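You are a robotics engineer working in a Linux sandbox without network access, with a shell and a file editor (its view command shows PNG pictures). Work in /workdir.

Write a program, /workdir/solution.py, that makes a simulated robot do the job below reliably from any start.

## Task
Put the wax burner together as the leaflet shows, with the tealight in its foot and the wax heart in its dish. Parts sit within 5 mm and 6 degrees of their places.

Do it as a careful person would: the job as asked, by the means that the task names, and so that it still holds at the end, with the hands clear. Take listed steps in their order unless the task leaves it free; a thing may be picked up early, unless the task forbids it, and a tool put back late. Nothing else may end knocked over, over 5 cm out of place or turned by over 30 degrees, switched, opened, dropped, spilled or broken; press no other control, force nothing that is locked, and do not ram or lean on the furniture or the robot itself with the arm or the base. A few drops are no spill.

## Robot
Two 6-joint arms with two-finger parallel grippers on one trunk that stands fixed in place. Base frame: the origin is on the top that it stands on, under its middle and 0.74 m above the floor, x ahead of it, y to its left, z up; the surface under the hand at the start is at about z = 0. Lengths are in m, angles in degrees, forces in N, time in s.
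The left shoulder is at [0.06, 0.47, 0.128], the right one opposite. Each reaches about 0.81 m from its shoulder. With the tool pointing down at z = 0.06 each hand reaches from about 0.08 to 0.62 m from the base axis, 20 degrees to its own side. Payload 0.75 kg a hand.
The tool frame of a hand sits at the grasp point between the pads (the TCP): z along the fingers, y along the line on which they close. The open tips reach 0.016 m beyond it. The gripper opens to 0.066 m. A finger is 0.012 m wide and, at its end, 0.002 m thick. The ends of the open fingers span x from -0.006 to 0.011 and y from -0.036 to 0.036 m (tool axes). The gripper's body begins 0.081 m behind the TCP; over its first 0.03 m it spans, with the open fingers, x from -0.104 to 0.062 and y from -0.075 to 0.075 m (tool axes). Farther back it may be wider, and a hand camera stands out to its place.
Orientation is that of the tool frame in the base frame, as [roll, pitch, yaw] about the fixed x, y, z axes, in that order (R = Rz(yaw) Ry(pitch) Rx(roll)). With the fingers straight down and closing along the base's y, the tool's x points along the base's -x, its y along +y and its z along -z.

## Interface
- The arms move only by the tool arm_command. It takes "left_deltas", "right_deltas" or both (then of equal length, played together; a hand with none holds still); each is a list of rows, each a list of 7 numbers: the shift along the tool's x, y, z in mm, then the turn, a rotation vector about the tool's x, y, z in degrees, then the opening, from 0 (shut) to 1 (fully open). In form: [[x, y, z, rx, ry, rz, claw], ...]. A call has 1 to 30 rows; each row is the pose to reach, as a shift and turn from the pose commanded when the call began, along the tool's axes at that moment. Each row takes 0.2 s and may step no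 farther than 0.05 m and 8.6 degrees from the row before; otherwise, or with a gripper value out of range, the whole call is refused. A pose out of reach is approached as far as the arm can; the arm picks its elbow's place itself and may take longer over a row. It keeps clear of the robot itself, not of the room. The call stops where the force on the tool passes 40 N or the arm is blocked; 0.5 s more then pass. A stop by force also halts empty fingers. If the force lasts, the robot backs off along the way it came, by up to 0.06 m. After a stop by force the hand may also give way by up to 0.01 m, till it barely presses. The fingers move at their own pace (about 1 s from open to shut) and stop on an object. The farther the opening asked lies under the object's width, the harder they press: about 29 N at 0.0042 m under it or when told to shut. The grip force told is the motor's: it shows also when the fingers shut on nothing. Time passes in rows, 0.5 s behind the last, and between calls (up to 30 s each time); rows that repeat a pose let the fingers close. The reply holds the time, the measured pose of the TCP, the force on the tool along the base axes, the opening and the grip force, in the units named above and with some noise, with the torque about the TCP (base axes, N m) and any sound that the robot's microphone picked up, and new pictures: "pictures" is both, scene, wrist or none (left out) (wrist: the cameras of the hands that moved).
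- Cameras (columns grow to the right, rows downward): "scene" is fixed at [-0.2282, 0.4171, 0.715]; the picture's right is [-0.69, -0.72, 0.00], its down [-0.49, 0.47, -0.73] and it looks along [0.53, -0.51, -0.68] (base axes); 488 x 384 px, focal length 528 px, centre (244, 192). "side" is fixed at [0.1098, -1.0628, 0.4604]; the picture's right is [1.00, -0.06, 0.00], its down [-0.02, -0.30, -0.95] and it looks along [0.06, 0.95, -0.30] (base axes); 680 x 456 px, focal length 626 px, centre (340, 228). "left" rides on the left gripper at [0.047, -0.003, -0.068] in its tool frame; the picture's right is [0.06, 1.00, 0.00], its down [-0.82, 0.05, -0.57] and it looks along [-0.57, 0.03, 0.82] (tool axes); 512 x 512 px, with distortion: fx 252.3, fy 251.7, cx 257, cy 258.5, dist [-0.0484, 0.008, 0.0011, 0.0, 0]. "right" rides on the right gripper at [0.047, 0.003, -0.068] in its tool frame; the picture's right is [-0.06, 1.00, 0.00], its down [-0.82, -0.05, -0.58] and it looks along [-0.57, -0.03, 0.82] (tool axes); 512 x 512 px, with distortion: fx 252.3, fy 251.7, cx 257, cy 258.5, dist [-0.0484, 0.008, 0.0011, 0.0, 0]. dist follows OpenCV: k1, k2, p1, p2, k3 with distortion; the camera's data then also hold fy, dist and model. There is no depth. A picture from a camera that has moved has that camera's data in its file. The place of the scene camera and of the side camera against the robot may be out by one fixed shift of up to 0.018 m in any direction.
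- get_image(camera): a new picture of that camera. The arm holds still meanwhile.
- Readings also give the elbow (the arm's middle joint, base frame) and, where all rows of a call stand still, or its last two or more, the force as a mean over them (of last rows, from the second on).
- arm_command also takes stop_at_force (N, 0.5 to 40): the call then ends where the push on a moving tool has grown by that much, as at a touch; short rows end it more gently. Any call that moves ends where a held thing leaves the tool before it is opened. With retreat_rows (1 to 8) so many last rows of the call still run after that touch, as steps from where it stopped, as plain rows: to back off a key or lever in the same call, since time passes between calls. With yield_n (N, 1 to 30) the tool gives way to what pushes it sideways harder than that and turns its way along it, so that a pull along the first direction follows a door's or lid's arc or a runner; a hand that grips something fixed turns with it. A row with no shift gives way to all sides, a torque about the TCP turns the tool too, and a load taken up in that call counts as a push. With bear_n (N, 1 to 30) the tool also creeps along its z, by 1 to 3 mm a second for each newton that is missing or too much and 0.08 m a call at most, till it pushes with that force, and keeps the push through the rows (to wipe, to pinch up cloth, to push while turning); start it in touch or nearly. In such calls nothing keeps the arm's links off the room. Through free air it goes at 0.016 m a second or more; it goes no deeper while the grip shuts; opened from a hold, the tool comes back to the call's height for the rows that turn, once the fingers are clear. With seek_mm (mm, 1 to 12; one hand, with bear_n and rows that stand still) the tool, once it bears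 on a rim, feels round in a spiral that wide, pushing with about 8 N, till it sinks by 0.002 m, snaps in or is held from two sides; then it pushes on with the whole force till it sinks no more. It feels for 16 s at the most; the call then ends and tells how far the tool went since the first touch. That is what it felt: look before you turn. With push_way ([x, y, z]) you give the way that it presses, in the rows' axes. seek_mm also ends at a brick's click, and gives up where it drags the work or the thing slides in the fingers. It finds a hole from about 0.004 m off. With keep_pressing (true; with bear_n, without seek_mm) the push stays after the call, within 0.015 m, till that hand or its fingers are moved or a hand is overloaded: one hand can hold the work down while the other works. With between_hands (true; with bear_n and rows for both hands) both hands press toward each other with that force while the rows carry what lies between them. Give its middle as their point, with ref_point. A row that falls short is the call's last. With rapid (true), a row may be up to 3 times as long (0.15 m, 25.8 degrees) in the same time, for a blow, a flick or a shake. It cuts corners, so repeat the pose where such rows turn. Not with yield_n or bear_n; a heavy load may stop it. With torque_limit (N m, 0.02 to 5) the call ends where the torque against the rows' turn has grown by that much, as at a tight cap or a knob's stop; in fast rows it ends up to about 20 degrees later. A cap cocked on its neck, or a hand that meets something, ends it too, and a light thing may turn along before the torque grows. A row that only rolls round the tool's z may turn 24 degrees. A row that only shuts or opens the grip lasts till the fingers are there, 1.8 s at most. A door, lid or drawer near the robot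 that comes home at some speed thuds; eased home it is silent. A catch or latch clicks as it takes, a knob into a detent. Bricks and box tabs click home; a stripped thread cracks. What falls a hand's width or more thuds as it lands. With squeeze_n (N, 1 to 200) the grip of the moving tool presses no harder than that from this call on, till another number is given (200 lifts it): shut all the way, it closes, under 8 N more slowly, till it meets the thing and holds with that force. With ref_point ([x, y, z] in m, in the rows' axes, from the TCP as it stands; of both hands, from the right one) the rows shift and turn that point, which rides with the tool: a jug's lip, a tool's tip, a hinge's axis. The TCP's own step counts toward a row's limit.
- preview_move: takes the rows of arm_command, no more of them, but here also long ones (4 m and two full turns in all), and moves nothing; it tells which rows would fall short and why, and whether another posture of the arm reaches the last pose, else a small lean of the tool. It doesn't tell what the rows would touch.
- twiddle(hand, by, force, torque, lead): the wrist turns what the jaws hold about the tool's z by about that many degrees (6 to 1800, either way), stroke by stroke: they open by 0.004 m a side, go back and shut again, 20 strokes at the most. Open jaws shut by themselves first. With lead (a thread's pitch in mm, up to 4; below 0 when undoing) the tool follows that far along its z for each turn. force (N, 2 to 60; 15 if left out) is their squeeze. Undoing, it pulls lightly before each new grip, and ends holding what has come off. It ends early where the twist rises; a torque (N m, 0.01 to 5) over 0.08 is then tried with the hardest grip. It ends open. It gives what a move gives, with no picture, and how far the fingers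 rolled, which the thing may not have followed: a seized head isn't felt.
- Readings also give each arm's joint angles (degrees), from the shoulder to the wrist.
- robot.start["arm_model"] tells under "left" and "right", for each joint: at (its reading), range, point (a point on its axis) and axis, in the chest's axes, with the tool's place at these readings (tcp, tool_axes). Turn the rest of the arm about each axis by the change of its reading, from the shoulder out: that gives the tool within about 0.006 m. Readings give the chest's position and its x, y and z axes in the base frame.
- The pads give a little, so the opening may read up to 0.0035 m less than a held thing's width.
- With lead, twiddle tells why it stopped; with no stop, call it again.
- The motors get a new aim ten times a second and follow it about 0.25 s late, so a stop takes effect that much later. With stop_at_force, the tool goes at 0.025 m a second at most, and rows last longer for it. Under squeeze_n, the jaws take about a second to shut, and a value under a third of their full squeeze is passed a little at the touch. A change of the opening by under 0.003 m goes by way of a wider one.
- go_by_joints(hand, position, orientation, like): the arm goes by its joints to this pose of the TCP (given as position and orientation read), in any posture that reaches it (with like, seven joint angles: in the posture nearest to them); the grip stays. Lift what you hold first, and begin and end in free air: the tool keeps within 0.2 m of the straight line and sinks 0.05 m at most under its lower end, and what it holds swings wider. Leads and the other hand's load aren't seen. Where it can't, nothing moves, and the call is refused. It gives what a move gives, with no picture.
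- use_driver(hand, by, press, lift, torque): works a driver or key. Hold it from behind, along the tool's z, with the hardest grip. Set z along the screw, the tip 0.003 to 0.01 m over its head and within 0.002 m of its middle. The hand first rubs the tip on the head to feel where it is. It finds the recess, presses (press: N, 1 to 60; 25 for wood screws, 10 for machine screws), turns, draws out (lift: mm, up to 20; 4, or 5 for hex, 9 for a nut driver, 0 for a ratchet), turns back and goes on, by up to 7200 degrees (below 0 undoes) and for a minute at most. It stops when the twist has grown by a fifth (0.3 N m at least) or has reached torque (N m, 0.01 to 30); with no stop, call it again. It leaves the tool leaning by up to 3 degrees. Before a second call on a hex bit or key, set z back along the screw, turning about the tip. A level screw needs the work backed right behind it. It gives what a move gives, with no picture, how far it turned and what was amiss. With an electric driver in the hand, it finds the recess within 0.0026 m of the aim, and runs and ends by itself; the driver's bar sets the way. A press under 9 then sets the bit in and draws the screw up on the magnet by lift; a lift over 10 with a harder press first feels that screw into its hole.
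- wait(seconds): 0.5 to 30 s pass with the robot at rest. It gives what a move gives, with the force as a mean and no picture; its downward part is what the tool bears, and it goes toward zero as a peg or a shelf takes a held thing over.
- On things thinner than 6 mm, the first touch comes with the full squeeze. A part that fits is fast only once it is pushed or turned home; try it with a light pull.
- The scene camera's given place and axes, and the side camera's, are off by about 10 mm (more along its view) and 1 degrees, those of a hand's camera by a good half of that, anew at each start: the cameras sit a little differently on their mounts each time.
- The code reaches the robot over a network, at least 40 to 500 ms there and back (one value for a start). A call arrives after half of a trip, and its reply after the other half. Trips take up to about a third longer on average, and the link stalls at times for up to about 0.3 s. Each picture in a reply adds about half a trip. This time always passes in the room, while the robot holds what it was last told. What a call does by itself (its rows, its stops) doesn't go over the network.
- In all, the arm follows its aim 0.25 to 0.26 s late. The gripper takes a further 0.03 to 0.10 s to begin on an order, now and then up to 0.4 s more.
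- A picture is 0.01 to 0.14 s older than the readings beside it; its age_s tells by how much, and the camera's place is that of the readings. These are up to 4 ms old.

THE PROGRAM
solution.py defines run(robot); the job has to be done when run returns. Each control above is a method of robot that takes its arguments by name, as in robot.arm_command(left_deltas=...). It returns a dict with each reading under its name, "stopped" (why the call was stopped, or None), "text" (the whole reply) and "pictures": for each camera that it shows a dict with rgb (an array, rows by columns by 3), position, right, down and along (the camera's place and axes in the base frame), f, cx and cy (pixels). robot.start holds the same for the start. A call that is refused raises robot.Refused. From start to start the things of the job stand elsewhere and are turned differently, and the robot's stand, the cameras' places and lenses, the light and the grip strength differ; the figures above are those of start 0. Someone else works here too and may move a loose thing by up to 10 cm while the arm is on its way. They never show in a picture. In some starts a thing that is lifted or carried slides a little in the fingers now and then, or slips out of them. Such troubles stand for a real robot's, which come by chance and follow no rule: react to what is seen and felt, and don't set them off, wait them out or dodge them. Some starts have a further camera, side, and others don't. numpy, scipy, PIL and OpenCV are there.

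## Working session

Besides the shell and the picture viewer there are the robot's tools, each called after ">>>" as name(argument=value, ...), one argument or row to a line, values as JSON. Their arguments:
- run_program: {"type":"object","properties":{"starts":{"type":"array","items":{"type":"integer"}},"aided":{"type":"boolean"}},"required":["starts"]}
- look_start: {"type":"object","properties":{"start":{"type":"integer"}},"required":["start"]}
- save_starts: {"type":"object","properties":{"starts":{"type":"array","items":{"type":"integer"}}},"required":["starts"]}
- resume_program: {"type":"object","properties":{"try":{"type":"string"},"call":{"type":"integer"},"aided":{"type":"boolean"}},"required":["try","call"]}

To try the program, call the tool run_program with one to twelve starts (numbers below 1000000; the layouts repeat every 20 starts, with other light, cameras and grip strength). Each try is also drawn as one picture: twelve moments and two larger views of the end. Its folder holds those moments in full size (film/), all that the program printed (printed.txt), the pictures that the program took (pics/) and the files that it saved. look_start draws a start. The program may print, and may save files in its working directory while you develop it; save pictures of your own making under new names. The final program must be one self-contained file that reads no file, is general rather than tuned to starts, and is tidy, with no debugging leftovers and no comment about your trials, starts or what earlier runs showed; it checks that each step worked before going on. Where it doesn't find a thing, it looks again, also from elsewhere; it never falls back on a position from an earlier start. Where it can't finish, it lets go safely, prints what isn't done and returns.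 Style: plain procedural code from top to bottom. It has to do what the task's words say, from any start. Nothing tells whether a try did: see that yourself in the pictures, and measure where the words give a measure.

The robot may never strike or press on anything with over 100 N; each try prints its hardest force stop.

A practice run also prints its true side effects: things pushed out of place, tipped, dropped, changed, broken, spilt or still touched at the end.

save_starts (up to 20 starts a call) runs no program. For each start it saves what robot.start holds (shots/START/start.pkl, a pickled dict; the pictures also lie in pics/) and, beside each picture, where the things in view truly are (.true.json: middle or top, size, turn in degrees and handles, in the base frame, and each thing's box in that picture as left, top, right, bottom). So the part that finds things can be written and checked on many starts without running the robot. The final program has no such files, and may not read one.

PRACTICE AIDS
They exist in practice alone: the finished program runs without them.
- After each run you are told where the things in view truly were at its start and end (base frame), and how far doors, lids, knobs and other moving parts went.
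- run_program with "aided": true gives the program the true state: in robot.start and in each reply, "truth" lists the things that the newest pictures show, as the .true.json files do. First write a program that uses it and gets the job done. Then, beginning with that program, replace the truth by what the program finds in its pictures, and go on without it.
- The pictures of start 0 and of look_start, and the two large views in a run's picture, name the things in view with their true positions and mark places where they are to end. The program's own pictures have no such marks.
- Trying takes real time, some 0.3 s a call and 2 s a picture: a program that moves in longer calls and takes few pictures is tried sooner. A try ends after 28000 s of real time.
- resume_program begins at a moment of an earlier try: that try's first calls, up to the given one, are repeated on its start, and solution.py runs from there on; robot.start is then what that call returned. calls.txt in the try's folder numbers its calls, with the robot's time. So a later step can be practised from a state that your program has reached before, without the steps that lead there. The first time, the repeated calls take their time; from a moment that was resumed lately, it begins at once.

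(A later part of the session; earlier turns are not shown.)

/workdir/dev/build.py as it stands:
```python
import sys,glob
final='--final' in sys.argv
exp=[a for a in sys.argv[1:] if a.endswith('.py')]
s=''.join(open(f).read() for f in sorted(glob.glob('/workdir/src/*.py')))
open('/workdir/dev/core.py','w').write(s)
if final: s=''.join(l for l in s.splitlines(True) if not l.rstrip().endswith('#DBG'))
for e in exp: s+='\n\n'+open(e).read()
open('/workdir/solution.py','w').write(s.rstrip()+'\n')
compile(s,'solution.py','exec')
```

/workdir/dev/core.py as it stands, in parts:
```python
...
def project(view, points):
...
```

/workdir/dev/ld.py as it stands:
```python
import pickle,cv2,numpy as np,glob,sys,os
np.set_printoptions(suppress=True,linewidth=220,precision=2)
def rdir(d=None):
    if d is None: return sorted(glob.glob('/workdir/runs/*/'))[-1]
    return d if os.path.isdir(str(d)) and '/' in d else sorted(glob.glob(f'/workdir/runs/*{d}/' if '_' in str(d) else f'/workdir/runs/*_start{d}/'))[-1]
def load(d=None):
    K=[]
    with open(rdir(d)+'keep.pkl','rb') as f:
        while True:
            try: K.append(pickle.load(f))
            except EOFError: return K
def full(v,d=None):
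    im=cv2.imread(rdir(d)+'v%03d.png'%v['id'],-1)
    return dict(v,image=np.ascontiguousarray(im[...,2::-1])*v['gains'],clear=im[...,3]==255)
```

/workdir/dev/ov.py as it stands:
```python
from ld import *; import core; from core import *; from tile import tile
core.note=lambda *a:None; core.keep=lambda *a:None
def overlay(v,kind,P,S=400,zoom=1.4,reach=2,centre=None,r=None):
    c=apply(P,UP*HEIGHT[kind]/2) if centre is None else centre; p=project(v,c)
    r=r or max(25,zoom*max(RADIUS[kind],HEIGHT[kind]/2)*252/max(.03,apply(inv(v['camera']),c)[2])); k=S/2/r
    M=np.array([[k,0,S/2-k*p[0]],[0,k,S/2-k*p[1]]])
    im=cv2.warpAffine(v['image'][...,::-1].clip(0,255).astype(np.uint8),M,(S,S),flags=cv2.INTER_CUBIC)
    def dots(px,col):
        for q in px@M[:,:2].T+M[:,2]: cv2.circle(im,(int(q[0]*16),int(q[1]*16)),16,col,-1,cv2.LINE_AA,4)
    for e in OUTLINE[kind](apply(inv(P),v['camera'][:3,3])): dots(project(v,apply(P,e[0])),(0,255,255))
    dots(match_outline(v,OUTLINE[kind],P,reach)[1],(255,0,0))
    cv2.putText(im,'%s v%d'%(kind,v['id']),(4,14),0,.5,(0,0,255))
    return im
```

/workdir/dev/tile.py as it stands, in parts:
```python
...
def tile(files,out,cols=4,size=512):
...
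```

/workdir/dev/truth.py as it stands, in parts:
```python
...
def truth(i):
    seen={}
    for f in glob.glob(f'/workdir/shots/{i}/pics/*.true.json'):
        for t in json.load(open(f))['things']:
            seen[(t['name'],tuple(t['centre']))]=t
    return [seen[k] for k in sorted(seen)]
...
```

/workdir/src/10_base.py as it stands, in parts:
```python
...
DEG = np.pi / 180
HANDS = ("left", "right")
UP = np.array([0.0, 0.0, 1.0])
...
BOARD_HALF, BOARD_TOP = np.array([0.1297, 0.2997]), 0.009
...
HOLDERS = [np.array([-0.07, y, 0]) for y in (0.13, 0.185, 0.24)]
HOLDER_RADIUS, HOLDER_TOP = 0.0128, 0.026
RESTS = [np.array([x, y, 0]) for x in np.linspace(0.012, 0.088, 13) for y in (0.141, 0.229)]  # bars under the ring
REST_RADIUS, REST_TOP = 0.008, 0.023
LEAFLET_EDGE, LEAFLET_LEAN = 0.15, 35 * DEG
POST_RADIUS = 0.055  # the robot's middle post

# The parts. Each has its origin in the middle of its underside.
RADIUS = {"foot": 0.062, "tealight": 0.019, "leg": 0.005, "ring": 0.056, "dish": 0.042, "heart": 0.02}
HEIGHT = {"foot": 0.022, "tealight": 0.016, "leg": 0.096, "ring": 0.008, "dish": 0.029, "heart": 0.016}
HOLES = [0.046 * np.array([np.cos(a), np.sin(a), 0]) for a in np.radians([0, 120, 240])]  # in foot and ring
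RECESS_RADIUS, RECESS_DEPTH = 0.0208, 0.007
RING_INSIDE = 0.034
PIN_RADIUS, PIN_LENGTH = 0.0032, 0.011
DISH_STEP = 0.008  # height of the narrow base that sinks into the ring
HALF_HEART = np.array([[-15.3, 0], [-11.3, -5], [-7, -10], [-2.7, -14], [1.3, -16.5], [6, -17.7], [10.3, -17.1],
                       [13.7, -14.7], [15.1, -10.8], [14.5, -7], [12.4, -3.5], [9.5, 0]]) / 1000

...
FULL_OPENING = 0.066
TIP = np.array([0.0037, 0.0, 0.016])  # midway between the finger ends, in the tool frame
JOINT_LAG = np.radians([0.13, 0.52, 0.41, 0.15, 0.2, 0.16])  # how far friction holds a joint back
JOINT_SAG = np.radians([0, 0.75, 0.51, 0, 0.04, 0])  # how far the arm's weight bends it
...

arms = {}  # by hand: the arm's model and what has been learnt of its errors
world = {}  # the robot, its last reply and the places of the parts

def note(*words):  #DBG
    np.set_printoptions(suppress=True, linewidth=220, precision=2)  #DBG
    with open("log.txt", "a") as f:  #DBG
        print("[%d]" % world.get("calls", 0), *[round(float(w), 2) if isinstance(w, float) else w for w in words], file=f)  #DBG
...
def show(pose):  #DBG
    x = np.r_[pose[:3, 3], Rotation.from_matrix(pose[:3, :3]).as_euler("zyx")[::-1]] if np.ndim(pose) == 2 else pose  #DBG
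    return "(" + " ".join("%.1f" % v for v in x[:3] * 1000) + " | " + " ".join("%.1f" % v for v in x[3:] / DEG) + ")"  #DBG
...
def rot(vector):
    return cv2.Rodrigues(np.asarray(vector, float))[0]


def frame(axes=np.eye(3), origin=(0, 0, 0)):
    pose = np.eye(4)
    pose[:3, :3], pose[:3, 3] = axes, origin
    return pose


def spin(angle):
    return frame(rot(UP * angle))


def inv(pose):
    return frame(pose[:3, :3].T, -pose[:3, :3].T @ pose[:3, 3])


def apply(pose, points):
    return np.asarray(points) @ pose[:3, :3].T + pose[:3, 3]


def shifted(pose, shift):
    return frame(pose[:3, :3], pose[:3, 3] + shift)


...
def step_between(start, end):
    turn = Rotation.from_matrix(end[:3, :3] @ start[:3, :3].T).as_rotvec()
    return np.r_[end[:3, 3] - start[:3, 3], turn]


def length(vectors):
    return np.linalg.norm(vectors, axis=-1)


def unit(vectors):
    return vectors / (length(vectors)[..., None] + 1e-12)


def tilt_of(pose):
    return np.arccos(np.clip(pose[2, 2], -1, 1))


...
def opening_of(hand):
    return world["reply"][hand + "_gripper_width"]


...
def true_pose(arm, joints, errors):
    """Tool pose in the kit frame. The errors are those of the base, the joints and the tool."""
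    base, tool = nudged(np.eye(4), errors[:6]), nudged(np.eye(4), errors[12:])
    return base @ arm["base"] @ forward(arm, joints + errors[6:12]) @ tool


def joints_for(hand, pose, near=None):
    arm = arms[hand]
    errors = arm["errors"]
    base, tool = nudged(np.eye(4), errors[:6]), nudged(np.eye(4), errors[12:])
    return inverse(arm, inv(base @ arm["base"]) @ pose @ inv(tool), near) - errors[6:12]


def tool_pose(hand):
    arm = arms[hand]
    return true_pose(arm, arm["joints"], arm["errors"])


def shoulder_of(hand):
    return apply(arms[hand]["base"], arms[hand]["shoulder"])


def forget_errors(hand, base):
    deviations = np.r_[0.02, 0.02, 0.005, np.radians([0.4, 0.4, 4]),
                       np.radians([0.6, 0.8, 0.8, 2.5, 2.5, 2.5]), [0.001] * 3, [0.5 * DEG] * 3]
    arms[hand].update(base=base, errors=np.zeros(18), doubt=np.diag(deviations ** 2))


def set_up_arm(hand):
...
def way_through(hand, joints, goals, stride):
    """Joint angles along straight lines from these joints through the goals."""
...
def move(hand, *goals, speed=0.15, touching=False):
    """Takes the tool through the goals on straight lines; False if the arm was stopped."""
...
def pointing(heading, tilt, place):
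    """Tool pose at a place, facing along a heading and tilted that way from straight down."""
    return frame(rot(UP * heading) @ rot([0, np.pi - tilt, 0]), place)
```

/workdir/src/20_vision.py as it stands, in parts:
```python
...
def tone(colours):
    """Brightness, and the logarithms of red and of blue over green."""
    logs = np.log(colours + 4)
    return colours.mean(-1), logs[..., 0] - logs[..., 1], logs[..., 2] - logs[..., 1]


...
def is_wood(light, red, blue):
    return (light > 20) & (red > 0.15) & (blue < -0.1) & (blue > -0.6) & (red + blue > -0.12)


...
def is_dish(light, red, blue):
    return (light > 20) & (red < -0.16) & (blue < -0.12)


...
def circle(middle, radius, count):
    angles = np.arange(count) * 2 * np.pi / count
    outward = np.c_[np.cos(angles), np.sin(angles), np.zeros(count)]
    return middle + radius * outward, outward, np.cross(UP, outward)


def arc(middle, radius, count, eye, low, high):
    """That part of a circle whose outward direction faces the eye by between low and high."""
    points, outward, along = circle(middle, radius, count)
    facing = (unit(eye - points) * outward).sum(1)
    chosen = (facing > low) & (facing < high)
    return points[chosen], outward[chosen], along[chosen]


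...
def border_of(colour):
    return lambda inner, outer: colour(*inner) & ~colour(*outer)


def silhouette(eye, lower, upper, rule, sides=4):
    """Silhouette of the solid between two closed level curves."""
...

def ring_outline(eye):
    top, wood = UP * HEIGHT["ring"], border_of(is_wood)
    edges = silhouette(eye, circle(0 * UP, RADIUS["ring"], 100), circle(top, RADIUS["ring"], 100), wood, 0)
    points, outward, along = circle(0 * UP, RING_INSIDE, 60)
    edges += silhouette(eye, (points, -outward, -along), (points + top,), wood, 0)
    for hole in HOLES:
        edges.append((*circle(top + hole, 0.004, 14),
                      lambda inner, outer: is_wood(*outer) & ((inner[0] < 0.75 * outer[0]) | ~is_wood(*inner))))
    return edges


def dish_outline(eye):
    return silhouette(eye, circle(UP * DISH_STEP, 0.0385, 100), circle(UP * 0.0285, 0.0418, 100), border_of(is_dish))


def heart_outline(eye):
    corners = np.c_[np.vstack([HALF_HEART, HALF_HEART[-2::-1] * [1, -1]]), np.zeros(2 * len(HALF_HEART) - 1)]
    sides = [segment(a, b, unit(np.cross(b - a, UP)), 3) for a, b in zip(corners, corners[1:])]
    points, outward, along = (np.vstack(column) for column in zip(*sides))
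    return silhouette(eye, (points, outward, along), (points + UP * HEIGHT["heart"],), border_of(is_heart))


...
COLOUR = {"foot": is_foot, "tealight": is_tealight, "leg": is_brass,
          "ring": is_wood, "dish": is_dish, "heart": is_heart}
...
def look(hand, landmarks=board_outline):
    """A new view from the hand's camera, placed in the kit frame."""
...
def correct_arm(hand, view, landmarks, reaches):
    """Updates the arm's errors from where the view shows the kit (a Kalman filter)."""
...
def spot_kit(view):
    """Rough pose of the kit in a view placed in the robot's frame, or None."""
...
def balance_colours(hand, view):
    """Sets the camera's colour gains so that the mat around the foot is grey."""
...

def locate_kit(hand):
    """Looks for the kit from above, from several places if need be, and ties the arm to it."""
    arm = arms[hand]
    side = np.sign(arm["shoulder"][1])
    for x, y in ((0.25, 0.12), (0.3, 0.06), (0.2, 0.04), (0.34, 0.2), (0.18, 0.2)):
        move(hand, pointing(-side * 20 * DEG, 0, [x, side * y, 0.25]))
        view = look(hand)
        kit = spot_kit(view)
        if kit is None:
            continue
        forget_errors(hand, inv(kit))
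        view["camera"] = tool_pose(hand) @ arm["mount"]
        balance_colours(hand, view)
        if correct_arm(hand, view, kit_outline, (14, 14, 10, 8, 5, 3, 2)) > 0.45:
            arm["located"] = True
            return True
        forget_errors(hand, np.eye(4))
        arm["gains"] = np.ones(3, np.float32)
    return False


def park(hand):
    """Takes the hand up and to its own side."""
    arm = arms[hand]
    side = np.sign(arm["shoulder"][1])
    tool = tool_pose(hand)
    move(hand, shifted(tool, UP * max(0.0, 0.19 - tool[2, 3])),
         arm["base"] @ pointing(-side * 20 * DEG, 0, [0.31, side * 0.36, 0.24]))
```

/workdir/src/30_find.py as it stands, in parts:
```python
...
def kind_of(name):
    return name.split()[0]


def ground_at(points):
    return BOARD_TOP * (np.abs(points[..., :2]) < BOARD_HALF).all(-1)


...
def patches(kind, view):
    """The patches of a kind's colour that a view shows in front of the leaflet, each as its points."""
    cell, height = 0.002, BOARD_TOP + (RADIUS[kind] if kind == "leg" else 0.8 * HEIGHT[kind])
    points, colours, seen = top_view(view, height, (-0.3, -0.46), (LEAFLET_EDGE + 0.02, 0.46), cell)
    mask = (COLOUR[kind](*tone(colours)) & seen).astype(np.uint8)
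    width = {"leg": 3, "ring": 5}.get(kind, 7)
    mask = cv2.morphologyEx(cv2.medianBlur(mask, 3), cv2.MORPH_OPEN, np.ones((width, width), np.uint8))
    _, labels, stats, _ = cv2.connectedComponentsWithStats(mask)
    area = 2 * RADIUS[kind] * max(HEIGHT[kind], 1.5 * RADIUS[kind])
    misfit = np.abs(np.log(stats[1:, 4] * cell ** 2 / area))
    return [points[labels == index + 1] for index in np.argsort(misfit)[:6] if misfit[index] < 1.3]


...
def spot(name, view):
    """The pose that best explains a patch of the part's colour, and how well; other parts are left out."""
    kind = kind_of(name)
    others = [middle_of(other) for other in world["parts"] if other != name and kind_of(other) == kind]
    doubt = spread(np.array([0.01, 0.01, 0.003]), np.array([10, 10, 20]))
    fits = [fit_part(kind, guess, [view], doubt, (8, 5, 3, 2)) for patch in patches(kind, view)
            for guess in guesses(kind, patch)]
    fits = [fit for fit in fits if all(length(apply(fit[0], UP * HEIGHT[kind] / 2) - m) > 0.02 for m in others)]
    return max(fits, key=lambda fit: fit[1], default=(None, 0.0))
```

```bash
cd /workdir && python3 - <<'E'
s=open('src/20_vision.py').read()
s=s.replace("    return (light > 20) & (red < -0.16) & (blue < -0.12)","    return (light > 20) & (red < -0.12) & (blue < -0.09) & (red + blue < -0.29)")
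a=s.index('def ring_outline'); b=s.index('def heart_outline')
s=s[:a]+'''def ring_outline(eye):
    def hollow(inner, outer):
        return is_wood(*outer) & ((inner[0] < 0.75 * outer[0]) | ~is_wood(*inner))

    top = UP * HEIGHT["ring"]
    edges = silhouette(eye, circle(0 * UP, RADIUS["ring"], 100), circle(top, RADIUS["ring"], 100), border_of(is_wood), 0)
    edges.append((*circle(top, RING_INSIDE, 60), hollow))
    return edges + [(*circle(top + hole, 0.004, 14), hollow) for hole in HOLES]


def dish_outline(eye):
    return silhouette(eye, circle(UP * 0.011, 0.04, 100), circle(UP * 0.028, 0.042, 100), border_of(is_dish)) + [
        (*arc(UP * 0.029, 0.0422, 100, eye, 0.45, 1), lambda inner, outer: is_dish(*inner) & (inner[0] > 1.1 * outer[0])),
        (*arc(UP * 0.029, 0.0384, 100, eye, 0, 1), lambda inner, outer: is_dish(*inner) & (inner[0] < 0.9 * outer[0]))]


'''+s[b:]
a=s.index('def locate_kit')
s=s[:a]+'''def locate_kit(hand):
    """Looks for the kit from above, from several places if need be, and ties the arm to it."""
    arm = arms[hand]
    for lookout in LOOKOUTS:
        move(hand, lookout_pose(hand, lookout))
        view = look(hand)
        kit = spot_kit(view)
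        if kit is None:
            continue
        forget_errors(hand, inv(kit))
        view["camera"] = tool_pose(hand) @ arm["mount"]
        balance_colours(hand, view)
        if correct_arm(hand, view, kit_outline, (14, 14, 10, 8, 5, 3, 2)) > 0.45:
            arm["located"] = True
            return True
        forget_errors(hand, np.eye(4))
        arm["gains"] = np.ones(3, np.float32)
    return False


def lookout_pose(hand, lookout):
    x, y, z, heading, tilt = lookout
    side = np.sign(arms[hand]["shoulder"][1])
    return arms[hand]["base"] @ pointing(side * heading * DEG, tilt * DEG, [x, side * y, z])


'''
open('src/20_vision.py','w').write(s)
s=open('src/10_base.py').read()
s=s.replace('''
arms = {}''','''
# Poses of the left hand in the robot's frame, mirrored for the right: x, y, z, heading and tilt in degrees.
PARKED = (0.31, 0.36, 0.24, -20, 0)
LOOKOUTS = [(0.28, 0.09, 0.25, -20, 0), (0.17, 0.12, 0.24, 0, 0), (0.29, 0.28, 0.22, -10, -12),
            (0.22, 0.12, 0.17, -60, 20), (0.32, 0.14, 0.17, -100, 5), (0.36, 0.12, 0.24, 0, -5),
            (0.2, 0.25, 0.19, -50, -20), (0.21, 0.04, 0.22, -50, 0)]

arms = {}''',1)
s=s.replace('''RING_INSIDE = 0.034
''','''HOLE_DEPTH = 0.014
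RING_INSIDE = 0.034
''')
open('src/10_base.py','w').write(s)
s=open('src/30_find.py').read()
s=s.replace("np.array([0.01, 0.01, 0.003])","np.array([0.015, 0.015, 0.002 + 0.15 * RADIUS[kind]])").replace("doubt, (8, 5, 3, 2))","doubt, (12, 7, 4, 2))")
s=s.replace('''    mask = (COLOUR[kind](*tone(colours)) & seen).astype(np.uint8)
''','''    light, red, blue = tone(colours)
    mask = (COLOUR[kind](light, red, blue) & seen & (light > 105 * (kind == "tealight"))).astype(np.uint8)
''')
open('src/30_find.py','w').write(s)
E
cat > src/40_plan.py <<'E'
# ---------------------------------------------------------------- room to move
# Hands and loads are sets of balls (x, y, z, radius); what stands about is a set of
# upright cylinders (x, y, top, radius).

def hand_balls(opening):
    fingers = [[x, side * (opening / 2 + y), z, margin] for side in (1, -1)
               for z, front, back, thickness, margin in FINGER_SECTIONS for x in (front, back) for y in (0, thickness)]
    body = [[x, y, -0.1, 0.03] for x in (-0.04, -0.013, 0.014, 0.042) for y in (-0.056, -0.028, 0, 0.028, 0.056)]
    bracket = [[x, y, -0.1, 0.03] for x in (-0.065, -0.088) for y in (-0.02, 0.02)]
    return np.array(fingers + body + bracket + [[0, 0, z, 0.065] for z in (-0.15, -0.2)])


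def part_balls(kind):
    if kind == "leg":
        return np.array([[0, 0, z, RADIUS[kind]] for z in np.linspace(0.005, 0.091, 12)])
    points = np.vstack([circle(UP * z, share * RADIUS[kind], 16)[0] for z in (0, HEIGHT[kind]) for share in (0.6, 1)])
    return np.c_[points, np.zeros(len(points))]


def carried(pose, balls):
    return np.c_[apply(pose, balls[:, :3]), balls[:, 3]]


def obstacles(*left_out):
    post = np.mean([shoulder_of(hand) - arms[hand]["base"][:3, 0] * arms[hand]["shoulder"][0] for hand in HANDS], 0)
    things = [[*post[:2], 0.4, POST_RADIUS]]
    things += [[*holder[:2], HOLDER_TOP, HOLDER_RADIUS] for holder in HOLDERS]
    things += [[*rest[:2], REST_TOP, REST_RADIUS] for rest in RESTS]
    for name, pose in world["parts"].items():
        kind = kind_of(name)
        if name not in left_out:
            for x, y, z in apply(pose, np.outer(np.linspace(0, HEIGHT[kind], 10 if kind == "leg" else 2), UP)):
                things.append([x, y, z + RADIUS[kind] * np.sin(tilt_of(pose)), RADIUS[kind]])
    return np.array(things)


def clearance(balls, things, other_hand=None):
    """The least gap between the balls and the table, the leaflet, the things and the other hand."""
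    x, y, z, radius = balls.T
    aside = np.hypot(x[:, None] - things[:, 0], y[:, None] - things[:, 1]) - things[:, 3]
    gaps = [np.maximum(aside, z[:, None] - things[:, 2]).min(1), z - ground_at(balls),
            np.max([(LEAFLET_EDGE - x) * np.cos(LEAFLET_LEAN) + z * np.sin(LEAFLET_LEAN), abs(y) - 0.29, z - 0.27], 0)]
    if other_hand is not None:
        gaps.append((length(balls[:, None, :3] - other_hand[:, :3]) - other_hand[:, 3]).min(1) - 0.015)
    return (np.min(gaps, 0) - radius).min()


def other(hand):
    return HANDS[1 - HANDS.index(hand)]


def balls_of(hand):
    return carried(tool_pose(hand), hand_balls(opening_of(hand)))


def strain(hand, joints):
    """How awkward a posture is; infinite if it is out of reach or leans back to the wall."""
    _, shoulder, elbow, roll, pitch, twist = joints / DEG
    lean = rot(UP * joints[0]) @ rot([0, joints[1] - 11 * DEG, 0]) @ [0.3, 0, 0]
    back = apply(arms[hand]["base"], arms[hand]["shoulder"] + lean)
    if not (-112 < shoulder < -14 and 28 < elbow < 150 and abs(roll) < 100 and 18 < pitch < 120
            and abs(twist) < 160 and abs(back[1]) < WALL):
        return np.inf
    return ((max(0, 55 - elbow) / 20) ** 2 + (max(0, -85 - shoulder) / 20) ** 2 + (roll / 60) ** 2
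            + (max(0, abs(pitch - 72) - 32) / 15) ** 2 + (twist / 130) ** 2)


def within_reach(hand, pose):
    """The pose, drawn toward or away from the shoulder as far as the arm needs."""
    outward = unit((pose[:3, 3] - shoulder_of(hand)) * [1, 1, 0])
    poses = (shifted(pose, outward * step) for step in sorted(np.arange(-0.15, 0.15, 0.01), key=abs))
    return next((p for p in poses if strain(hand, joints_for(hand, p)) < np.inf), pose)


def travel(hand, goal, load=np.zeros((0, 4))):
    """Goes up, across and down to the goal, as low as leaves the hand and its load good room."""
    start, things, neighbour = tool_pose(hand), obstacles(), balls_of(other(hand))
    balls, routes = np.vstack([hand_balls(opening_of(hand)), load]), []
    for height in np.arange(min(start[2, 3], goal[2, 3]), 0.3, 0.015):
        ends = [within_reach(hand, shifted(pose, UP * max(0, height - pose[2, 3]))) for pose in (start, goal)]
        way = way_through(hand, joints_for(hand, ends[0]), ends[1:], 0.015)
        poses = [true_pose(arms[hand], joints, arms[hand]["errors"]) for joints in way]
        if any(strain(hand, joints) == np.inf for joints in way):
            poses = [within_reach(hand, pose) for pose in poses]
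            ends[1:1] = poses[2:-2:3]
        routes.append((min(clearance(carried(pose, balls), things, neighbour) for pose in poses), ends))
        if routes[-1][0] > 0.014:
            break
    note(" travel", hand, "height", height * 1000, "gap", max(r[0] for r in routes) * 1000)  #DBG
    stops = max(routes, key=lambda route: round(route[0], 3))[1]
    stops = [stop for stop in stops if min(length(stop[:3, 3] - end[:3, 3]) for end in (start, goal)) > 0.002]
    return move(hand, *stops, goal, speed=0.1 if len(load) else 0.15)


def park(hand):
    parked = lookout_pose(hand, PARKED)
    if length(step_between(tool_pose(hand), parked)[:3]) > 0.03:
        travel(hand, parked)


def viewpoint(hand, target, elevation, swing, distance):
    """A free tool pose whose camera sees the target from about this elevation, side (degrees) and distance."""
    things, neighbour, balls = obstacles(), balls_of(other(hand)), hand_balls(FULL_OPENING)
    neighbour = np.vstack([neighbour, neighbour - [0, 0, 0.035, 0]])
    away = target - shoulder_of(hand)
    options = []
    for rise, turn, farther in np.mgrid[-30:31:10, -45:46:15, 0:0.21:0.03].reshape(3, -1).T:
        pose = pointing(np.arctan2(away[1], away[0]) + (swing + turn) * DEG, (68 - elevation - rise) * DEG, target)
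        sight = rot([0, -22 * DEG, 0]) @ UP * (distance + farther)
        pose = pose @ frame(origin=-sight - arms[hand]["mount"][:3, 3])
        options.append((strain(hand, joints_for(hand, pose)) + (rise / 15) ** 2 + (turn / 30) ** 2 + farther / 0.04, pose))
    for cost, pose in sorted(options, key=lambda option: option[0]):
        if cost < np.inf and clearance(carried(pose, balls), things, neighbour) > 0.016:
            return pose
    return lookout_pose(hand, PARKED)


# ---------------------------------------------------------------- grips

def grips(kind):
    """Ways to hold a part: the tool's pose in the part's frame, the width held, and a cost."""
    for tilt in np.radians([-30, -15, 0, 10, 20, 30, 40, 50]):
        cost = ((tilt / DEG - 5) / 30) ** 2
        dip = 0.006 * abs(np.sin(tilt))  # a tilted finger reaches lower with its corner
        if kind == "tealight":
            sites = [(0, 0, UP * (0.0115 + dip / 2), 0.038, 0)]
        elif kind == "leg":
            sites = [(0, 0, UP * z, 0.01, extra) for z, extra in ((0.058, 0), (0.074, 0.7))]
        elif kind == "dish":
            sites = [(0, side * DISH_FLARE, [0, side * 0.0392, 0.021], 0.004, 0) for side in (1, -1)]
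        elif kind == "ring":
            sites = [(angle + side * np.pi / 2, 0, rot(UP * angle) @ [0.045, 0, z], 0.022, extra)
                     for angle in np.radians(np.arange(0, 120, 15)) for side in (1, -1)
                     for z, extra in ((0.003, 0), (0.0065 + dip, 3))]
        else:
            sites = [((heading + half) * DEG, 0, [x, y, 0.009 + dip / 2], width, 0) for half in (0, 180)
                     for heading, x, y, width in ((0, 0.006, 0, 0.0355), (-48, 0.002, 0.004, 0.032), (48, 0.002, -0.004, 0.032))]
        for heading, lean, place, width, extra in sites:
            pose = frame(rot([-lean, 0, 0]), place) @ pointing(heading, tilt, 0 * UP) @ frame(origin=-PAD)
            yield pose, width, cost + extra


def open_width(width):
    return min(width + 0.02, FULL_OPENING)


def raised(pose, distance):
    """The tool drawn back from a grip, halfway between along its fingers and straight up."""
    return shifted(pose, unit(UP - pose[:3, 2]) * distance)


def best_turn(hand, kind, pose, grip, balls, things):
    """Of the turns that leave a part looking the same, the one at which the grip is easiest: cost and pose."""
    options = []
    for turn in np.radians(np.arange(0, 360, {"heart": 360, "ring": 120}.get(kind, 15))):
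        tool = pose @ spin(turn) @ grip
        options.append((strain(hand, joints_for(hand, tool)), tool, pose @ spin(turn)))
    best = np.inf, None
    for cost, tool, turned in sorted(options, key=lambda option: option[0]):
        if cost < best[0] and strain(hand, joints_for(hand, shifted(tool, UP * 0.04))) < np.inf:
            gap = min(clearance(carried(raised(tool, distance), balls), things) for distance in (0, 0.025, 0.05))
            cost += (max(0, 0.007 - gap) / 0.005) ** 2 if gap > -0.003 else np.inf
            best = min(best, (cost, turned), key=lambda option: option[0])
    return best


def plan_move(name, targets):
    """The easiest way to take a part to one of the targets, or None."""
    kind, things, best = kind_of(name), obstacles(name), {"cost": np.inf}
    for grip, width, cost in sorted(grips(kind), key=lambda option: option[2]):
        for hand in HANDS:
            if cost < best["cost"]:
                taking, source = best_turn(hand, kind, world["parts"][name], grip, hand_balls(open_width(width)), things)
                for target in targets if cost + taking < best["cost"] else ():
                    putting, turned = best_turn(hand, kind, target, grip, hand_balls(width + 0.012), things)
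                    if cost + taking + putting < best["cost"]:
                        best = {"cost": cost + taking + putting, "hand": hand, "grip": grip, "width": width,
                                "source": source, "target": turned}
    if best["cost"] < np.inf: note("PLAN", name, best["hand"], best["cost"], "grip", show(best["grip"]), "take", show(best["source"] @ best["grip"]), "put", show(best["target"] @ best["grip"]))  #DBG
    return best if best["cost"] < np.inf else None


E
python3 - <<'E'
s=open('/workdir/src/10_base.py').read()
s=s.replace('''POST_RADIUS = 0.055  # the robot's middle post
''','''POST_RADIUS = 0.055  # the robot's middle post
WALL = 0.615  # how far to the side an elbow may go
''')
s=s.replace('''TIP = np.array([0.0037, 0.0, 0.016])  # midway between the finger ends, in the tool frame
''','''PAD = np.array([0.003, 0.0, 0.011])  # where the fingers hold a part, in the tool frame
# A finger from its end up: z, least and greatest x, thickness, and the room that it is given.
FINGER_SECTIONS = np.array([[16, -3, 9, 2, 0], [8, -6, 11, 5, 1], [0, -8, 12, 9, 2], [-10, -11, 14, 13, 3],
                            [-25, -16, 17, 20, 5], [-45, -20, 20, 29, 8], [-65, -20, 20, 36, 10]]) / 1000
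''')
s=s.replace('''DISH_STEP = 0.008  # height of the narrow base that sinks into the ring
''','''DISH_STEP = 0.008  # height of the narrow base that sinks into the ring
DISH_FLARE = 6 * DEG
''')
open('/workdir/src/10_base.py','w').write(s)
E
cat > src/50_job.py <<'E'
# ---------------------------------------------------------------- the job

def seat_of(kind, hole=0):
    """Where a part belongs in the foot's frame, and how deep it sinks into what holds it."""
    leg = HEIGHT["foot"] - HOLE_DEPTH
    ring = leg + HEIGHT["leg"] - PIN_LENGTH
    dish = ring + HEIGHT["ring"] - DISH_STEP
    height, depth = {"tealight": (HEIGHT["foot"] - RECESS_DEPTH, RECESS_DEPTH), "leg": (leg, HOLE_DEPTH),
                     "ring": (ring, PIN_LENGTH), "dish": (dish, DISH_STEP),
                     "heart": (dish + DISH_FLOOR, HEIGHT["dish"] - DISH_FLOOR)}[kind]
    return frame(origin=UP * height + HOLES[hole] * (kind == "leg")), depth


E
sed -i 's/^DISH_FLARE = 6 \* DEG/DISH_FLOOR, DISH_FLARE = 0.004, 6 * DEG/' src/10_base.py
python3 dev/build.py; cd dev; cat > pl.py <<'E'
from ov import *; from truth import truth; import time
N={'white tealight':'tealight','green wax dish':'dish','large pink wax heart':'heart','wooden ring':'ring','burner foot':'foot'}
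def setup(i):
    world['reply']=pickle.load(open(f'/workdir/shots/{i}/start.pkl','rb'))
    T=truth(i); F=np.array([t for t in T if t['name']=='wax burner board'][0]['centre'])*[1,1,0]
    for h in HANDS: set_up_arm(h); forget_errors(h,frame(origin=-F)); arms[h]['joints']=joints_for(h,lookout_pose(h,PARKED))
    P=world['parts']={'foot':frame(origin=UP*.009),'ring':shifted(spin(30*DEG),[.05,.185,.023])}
    for k in range(3): P['leg %d'%k]=frame(origin=HOLDERS[k]+UP*.01)
    for t in T:
        k=N.get(t['name'])
        if k in('tealight','dish','heart'):
            c=np.array(t['centre'])-F; e=np.abs(c[:2])-BOARD_HALF; o=np.zeros(3); o[e.argmax()]=np.sign(c[e.argmax()])
            R=rot(np.cross(UP,o)*t['tilt']*DEG)@rot(UP*(t['yaw']+90)*DEG); P[k]=frame(R,c-R[:,2]*HEIGHT[k]/2)
    return P
if __name__=='__main__':
  for i in range(20):
    P=setup(i); out=[]; t0=time.time()
    for n,hole in(('tealight',0),('leg 0',2),('leg 1',0),('leg 2',1),('ring',0),('dish',0),('heart',0)):
        if n not in P: continue
        tg=P['foot']@seat_of(kind_of(n),hole)[0]; p=plan_move(n,[tg])
        out.append('%s:%s'%(n[:3],'NONE' if p is None else '%s%.1f/%d'%(p['hand'][0],p['cost'],180-tilt_of(p['grip'])/DEG+.5))); P[n]=tg
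    print(i,*out,'%.1fs'%(time.time()-t0))
E
export OMP_NUM_THREADS=1; python3 pl.py
```

```text
0 tea:r2.6/10 leg:l0.0/0 leg:l0.0/0 leg:l0.2/0 rin:l0.1/0 dis:r0.1/12 hea:NONE 0.5s
1 tea:l2.3/0 leg:l0.0/0 leg:l0.1/0 leg:l0.5/15 rin:l0.1/10 dis:r0.2/6 hea:NONE 0.6s
2 tea:l2.3/0 leg:l0.0/0 leg:l0.4/0 leg:l0.7/15 rin:l0.1/0 dis:r0.3/12 hea:NONE 0.7s
3 tea:r2.6/0 leg:l0.0/0 leg:l0.1/0 leg:l0.5/15 rin:l0.1/10 dis:r0.1/12 hea:NONE 0.7s
4 tea:r2.3/0 leg:l0.0/10 leg:l0.0/10 leg:l0.0/0 rin:l0.1/10 dis:r0.1/6 hea:NONE 0.6s
5 tea:r2.4/0 leg:l0.0/0 leg:l0.1/0 leg:l0.5/15 rin:l0.1/10 dis:r0.1/12 hea:NONE 0.6sTraceback (most recent call last):
  File "/workdir/dev/pl.py", line 17, in <module>
    P=setup(i); out=[]; t0=time.time()
  File "/workdir/dev/pl.py", line 5, in setup
    T=truth(i); F=np.array([t for t in T if t['name']=='wax burner board'][0]['centre'])*[1,1,0]
                           ~~~~~~~~~~~~~~~~~~~~~~~~~~~~~~~~~~~~~~~~~~~~~~~^^^
IndexError: list index out of range
```

```bash
cd /workdir && python3 - <<'E'
s=open('src/40_plan.py').read()
a=s.index('        if name not in left_out:'); b=s.index('    return np.array(things)')
s=s[:a]+'''        if name in left_out:
            continue
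        if kind in ("ring", "dish"):
            radius = 0.011 if kind == "ring" else 0.003
            points = circle(UP * HEIGHT[kind], RADIUS[kind] - radius, 24)[0]
        else:
            radius = RADIUS[kind]
            points = np.linspace(0 * UP, UP * HEIGHT[kind], 10 if kind == "leg" else 2)
        things += [[x, y, z + radius * np.sin(tilt_of(pose)), radius] for x, y, z in apply(pose, points)]
'''+s[b:]
open('src/40_plan.py','w').write(s)
E
python3 dev/build.py; cd dev; sed -i "s/F=np.array(\[t for t in T if t\['name'\]=='wax burner board'\]\[0\]\['centre'\])\*\[1,1,0\]/F=np.array([t for t in T if t['name']=='wooden ring'][0]['centre'])-[.05,.185,.027]/" pl.py; export OMP_NUM_THREADS=1; python3 pl.py
```

```text
0 tea:r2.6/10 leg:l0.0/0 leg:l0.0/0 leg:l0.2/0 rin:l0.1/0 dis:r0.1/12 hea:r5.1/20 0.6s
1 tea:l2.3/0 leg:l0.0/0 leg:l0.1/0 leg:l0.5/15 rin:l0.1/10 dis:r0.2/6 hea:r4.1/0 0.6s
2 tea:l2.3/0 leg:l0.0/0 leg:l0.4/0 leg:l0.7/15 rin:l0.1/0 dis:r0.3/12 hea:r5.5/15 0.7s
3 tea:r2.6/0 leg:l0.0/0 leg:l0.1/0 leg:l0.5/15 rin:l0.1/10 dis:r0.1/12 hea:r4.5/10 0.7s
4 tea:r2.3/0 leg:l0.0/10 leg:l0.0/10 leg:l0.0/0 rin:l0.1/10 dis:r0.1/6 hea:r8.2/40 0.7s
5 tea:r2.4/0 leg:l0.0/0 leg:l0.1/0 leg:l0.5/15 rin:l0.1/10 dis:r0.1/12 hea:r4.2/10 0.7s
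6 tea:l3.7/15 leg:l0.0/0 leg:l0.1/0 leg:l0.5/15 rin:l0.1/10 dis:r0.1/12 hea:r3.8/10 0.9s
7 tea:NONE leg:r0.1/10 leg:l0.4/20 leg:l0.0/10 rin:l0.2/10 dis:r0.1/6 hea:r4.0/15 0.9s
8 tea:r4.7/15 leg:l0.0/10 leg:l0.0/10 leg:l0.1/0 rin:l0.1/10 dis:r0.1/6 hea:NONE 0.6s
9 tea:r2.3/0 leg:l0.0/10 leg:l0.0/10 leg:l0.0/0 rin:l0.1/10 dis:r0.1/6 hea:NONE 0.6s
10 tea:l2.7/10 leg:l0.0/0 leg:l0.4/0 leg:l0.7/15 rin:l0.1/0 dis:r0.4/12 hea:r5.0/20 0.8s
11 tea:l2.7/0 leg:l0.0/10 leg:l0.0/10 leg:l0.0/0 rin:l0.1/10 dis:r0.1/6 hea:r3.4/0 0.7s
12 tea:r2.4/0 leg:l0.0/10 leg:l0.0/10 leg:l0.0/0 rin:l0.1/10 dis:r0.1/6 hea:r4.8/20 0.8s
13 tea:l2.3/0 leg:l0.0/0 leg:l0.2/0 leg:l0.5/15 rin:l0.0/0 dis:r0.7/21 hea:l4.6/10 0.9s
14 tea:r2.7/10 leg:l0.0/10 leg:l0.0/10 leg:l0.0/0 rin:l0.0/0 dis:r0.2/12 hea:l7.1/20 0.6s
15 tea:r2.3/0 leg:l0.0/10 leg:l0.0/10 leg:l0.1/0 rin:l0.1/10 dis:r0.1/6 hea:NONE 0.6s
16 tea:r2.6/10 leg:l0.0/0 leg:l0.0/0 leg:l0.2/0 rin:l0.1/0 dis:r0.1/12 hea:NONE 0.6s
17 tea:l2.3/0 leg:l0.0/10 leg:l0.0/10 leg:l0.0/0 rin:l0.0/0 dis:r0.2/12 hea:l6.7/30 0.7s
18 tea:r2.3/0 leg:r0.3/20 leg:l0.8/20 leg:l0.0/10 rin:l0.4/20 dis:r0.1/6 hea:NONE 0.9s
19 tea:r2.8/0 leg:l0.0/10 leg:l0.0/10 leg:l0.0/0 rin:l0.1/10 dis:r0.1/6 hea:NONE 0.6s
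```

```bash
cd /workdir/dev; export OMP_NUM_THREADS=1; python3 - <<'E'
from ov import *
ims=[]
S=pickle.load(open('/workdir/shots/7/start.pkl','rb'))
cs=[circle(np.array([x,0,z]),r,40)[0] for x,z,r in((0,0,.05),(0,.04,.05),(0,.11,.035),(-.03,.2,.025),(-.06,.3,.025))]
for c in('side','scene'):
    p=S['pictures'][c]; v=dict(camera=frame(np.array([p[k] for k in('right','down','along')]).T,p['position']),lens=[p['f'],p['f'],p['cx'],p['cy'],0,0,0,0])
    im=cv2.resize(np.ascontiguousarray(p['rgb'][...,::-1]),None,fx=2,fy=2)
    for q in project(v,np.vstack(cs))*2: cv2.circle(im,(int(q[0]),int(q[1])),1,(0,255,255),-1)
    ims.append(im)
K=load('005_start2'); T,F=[k[2] for k in K if k[1]=='truth'][0]
for i in(59,32):
    v=[full(t[0],'005_start2') for c,n,t in K if n=='view' and t[0]['id']==i][0]
    im=cv2.resize(v['image'][...,::-1].clip(0,255).astype(np.uint8),None,fx=2,fy=2)
    for q in project(v,np.vstack(cs)-F)*2: cv2.circle(im,(int(q[0]),int(q[1])),1,(0,255,255),-1)
    ims.append(im)
tile(ims,'../tmp/t.png',2,700)
E
```

```text
(no output)
```

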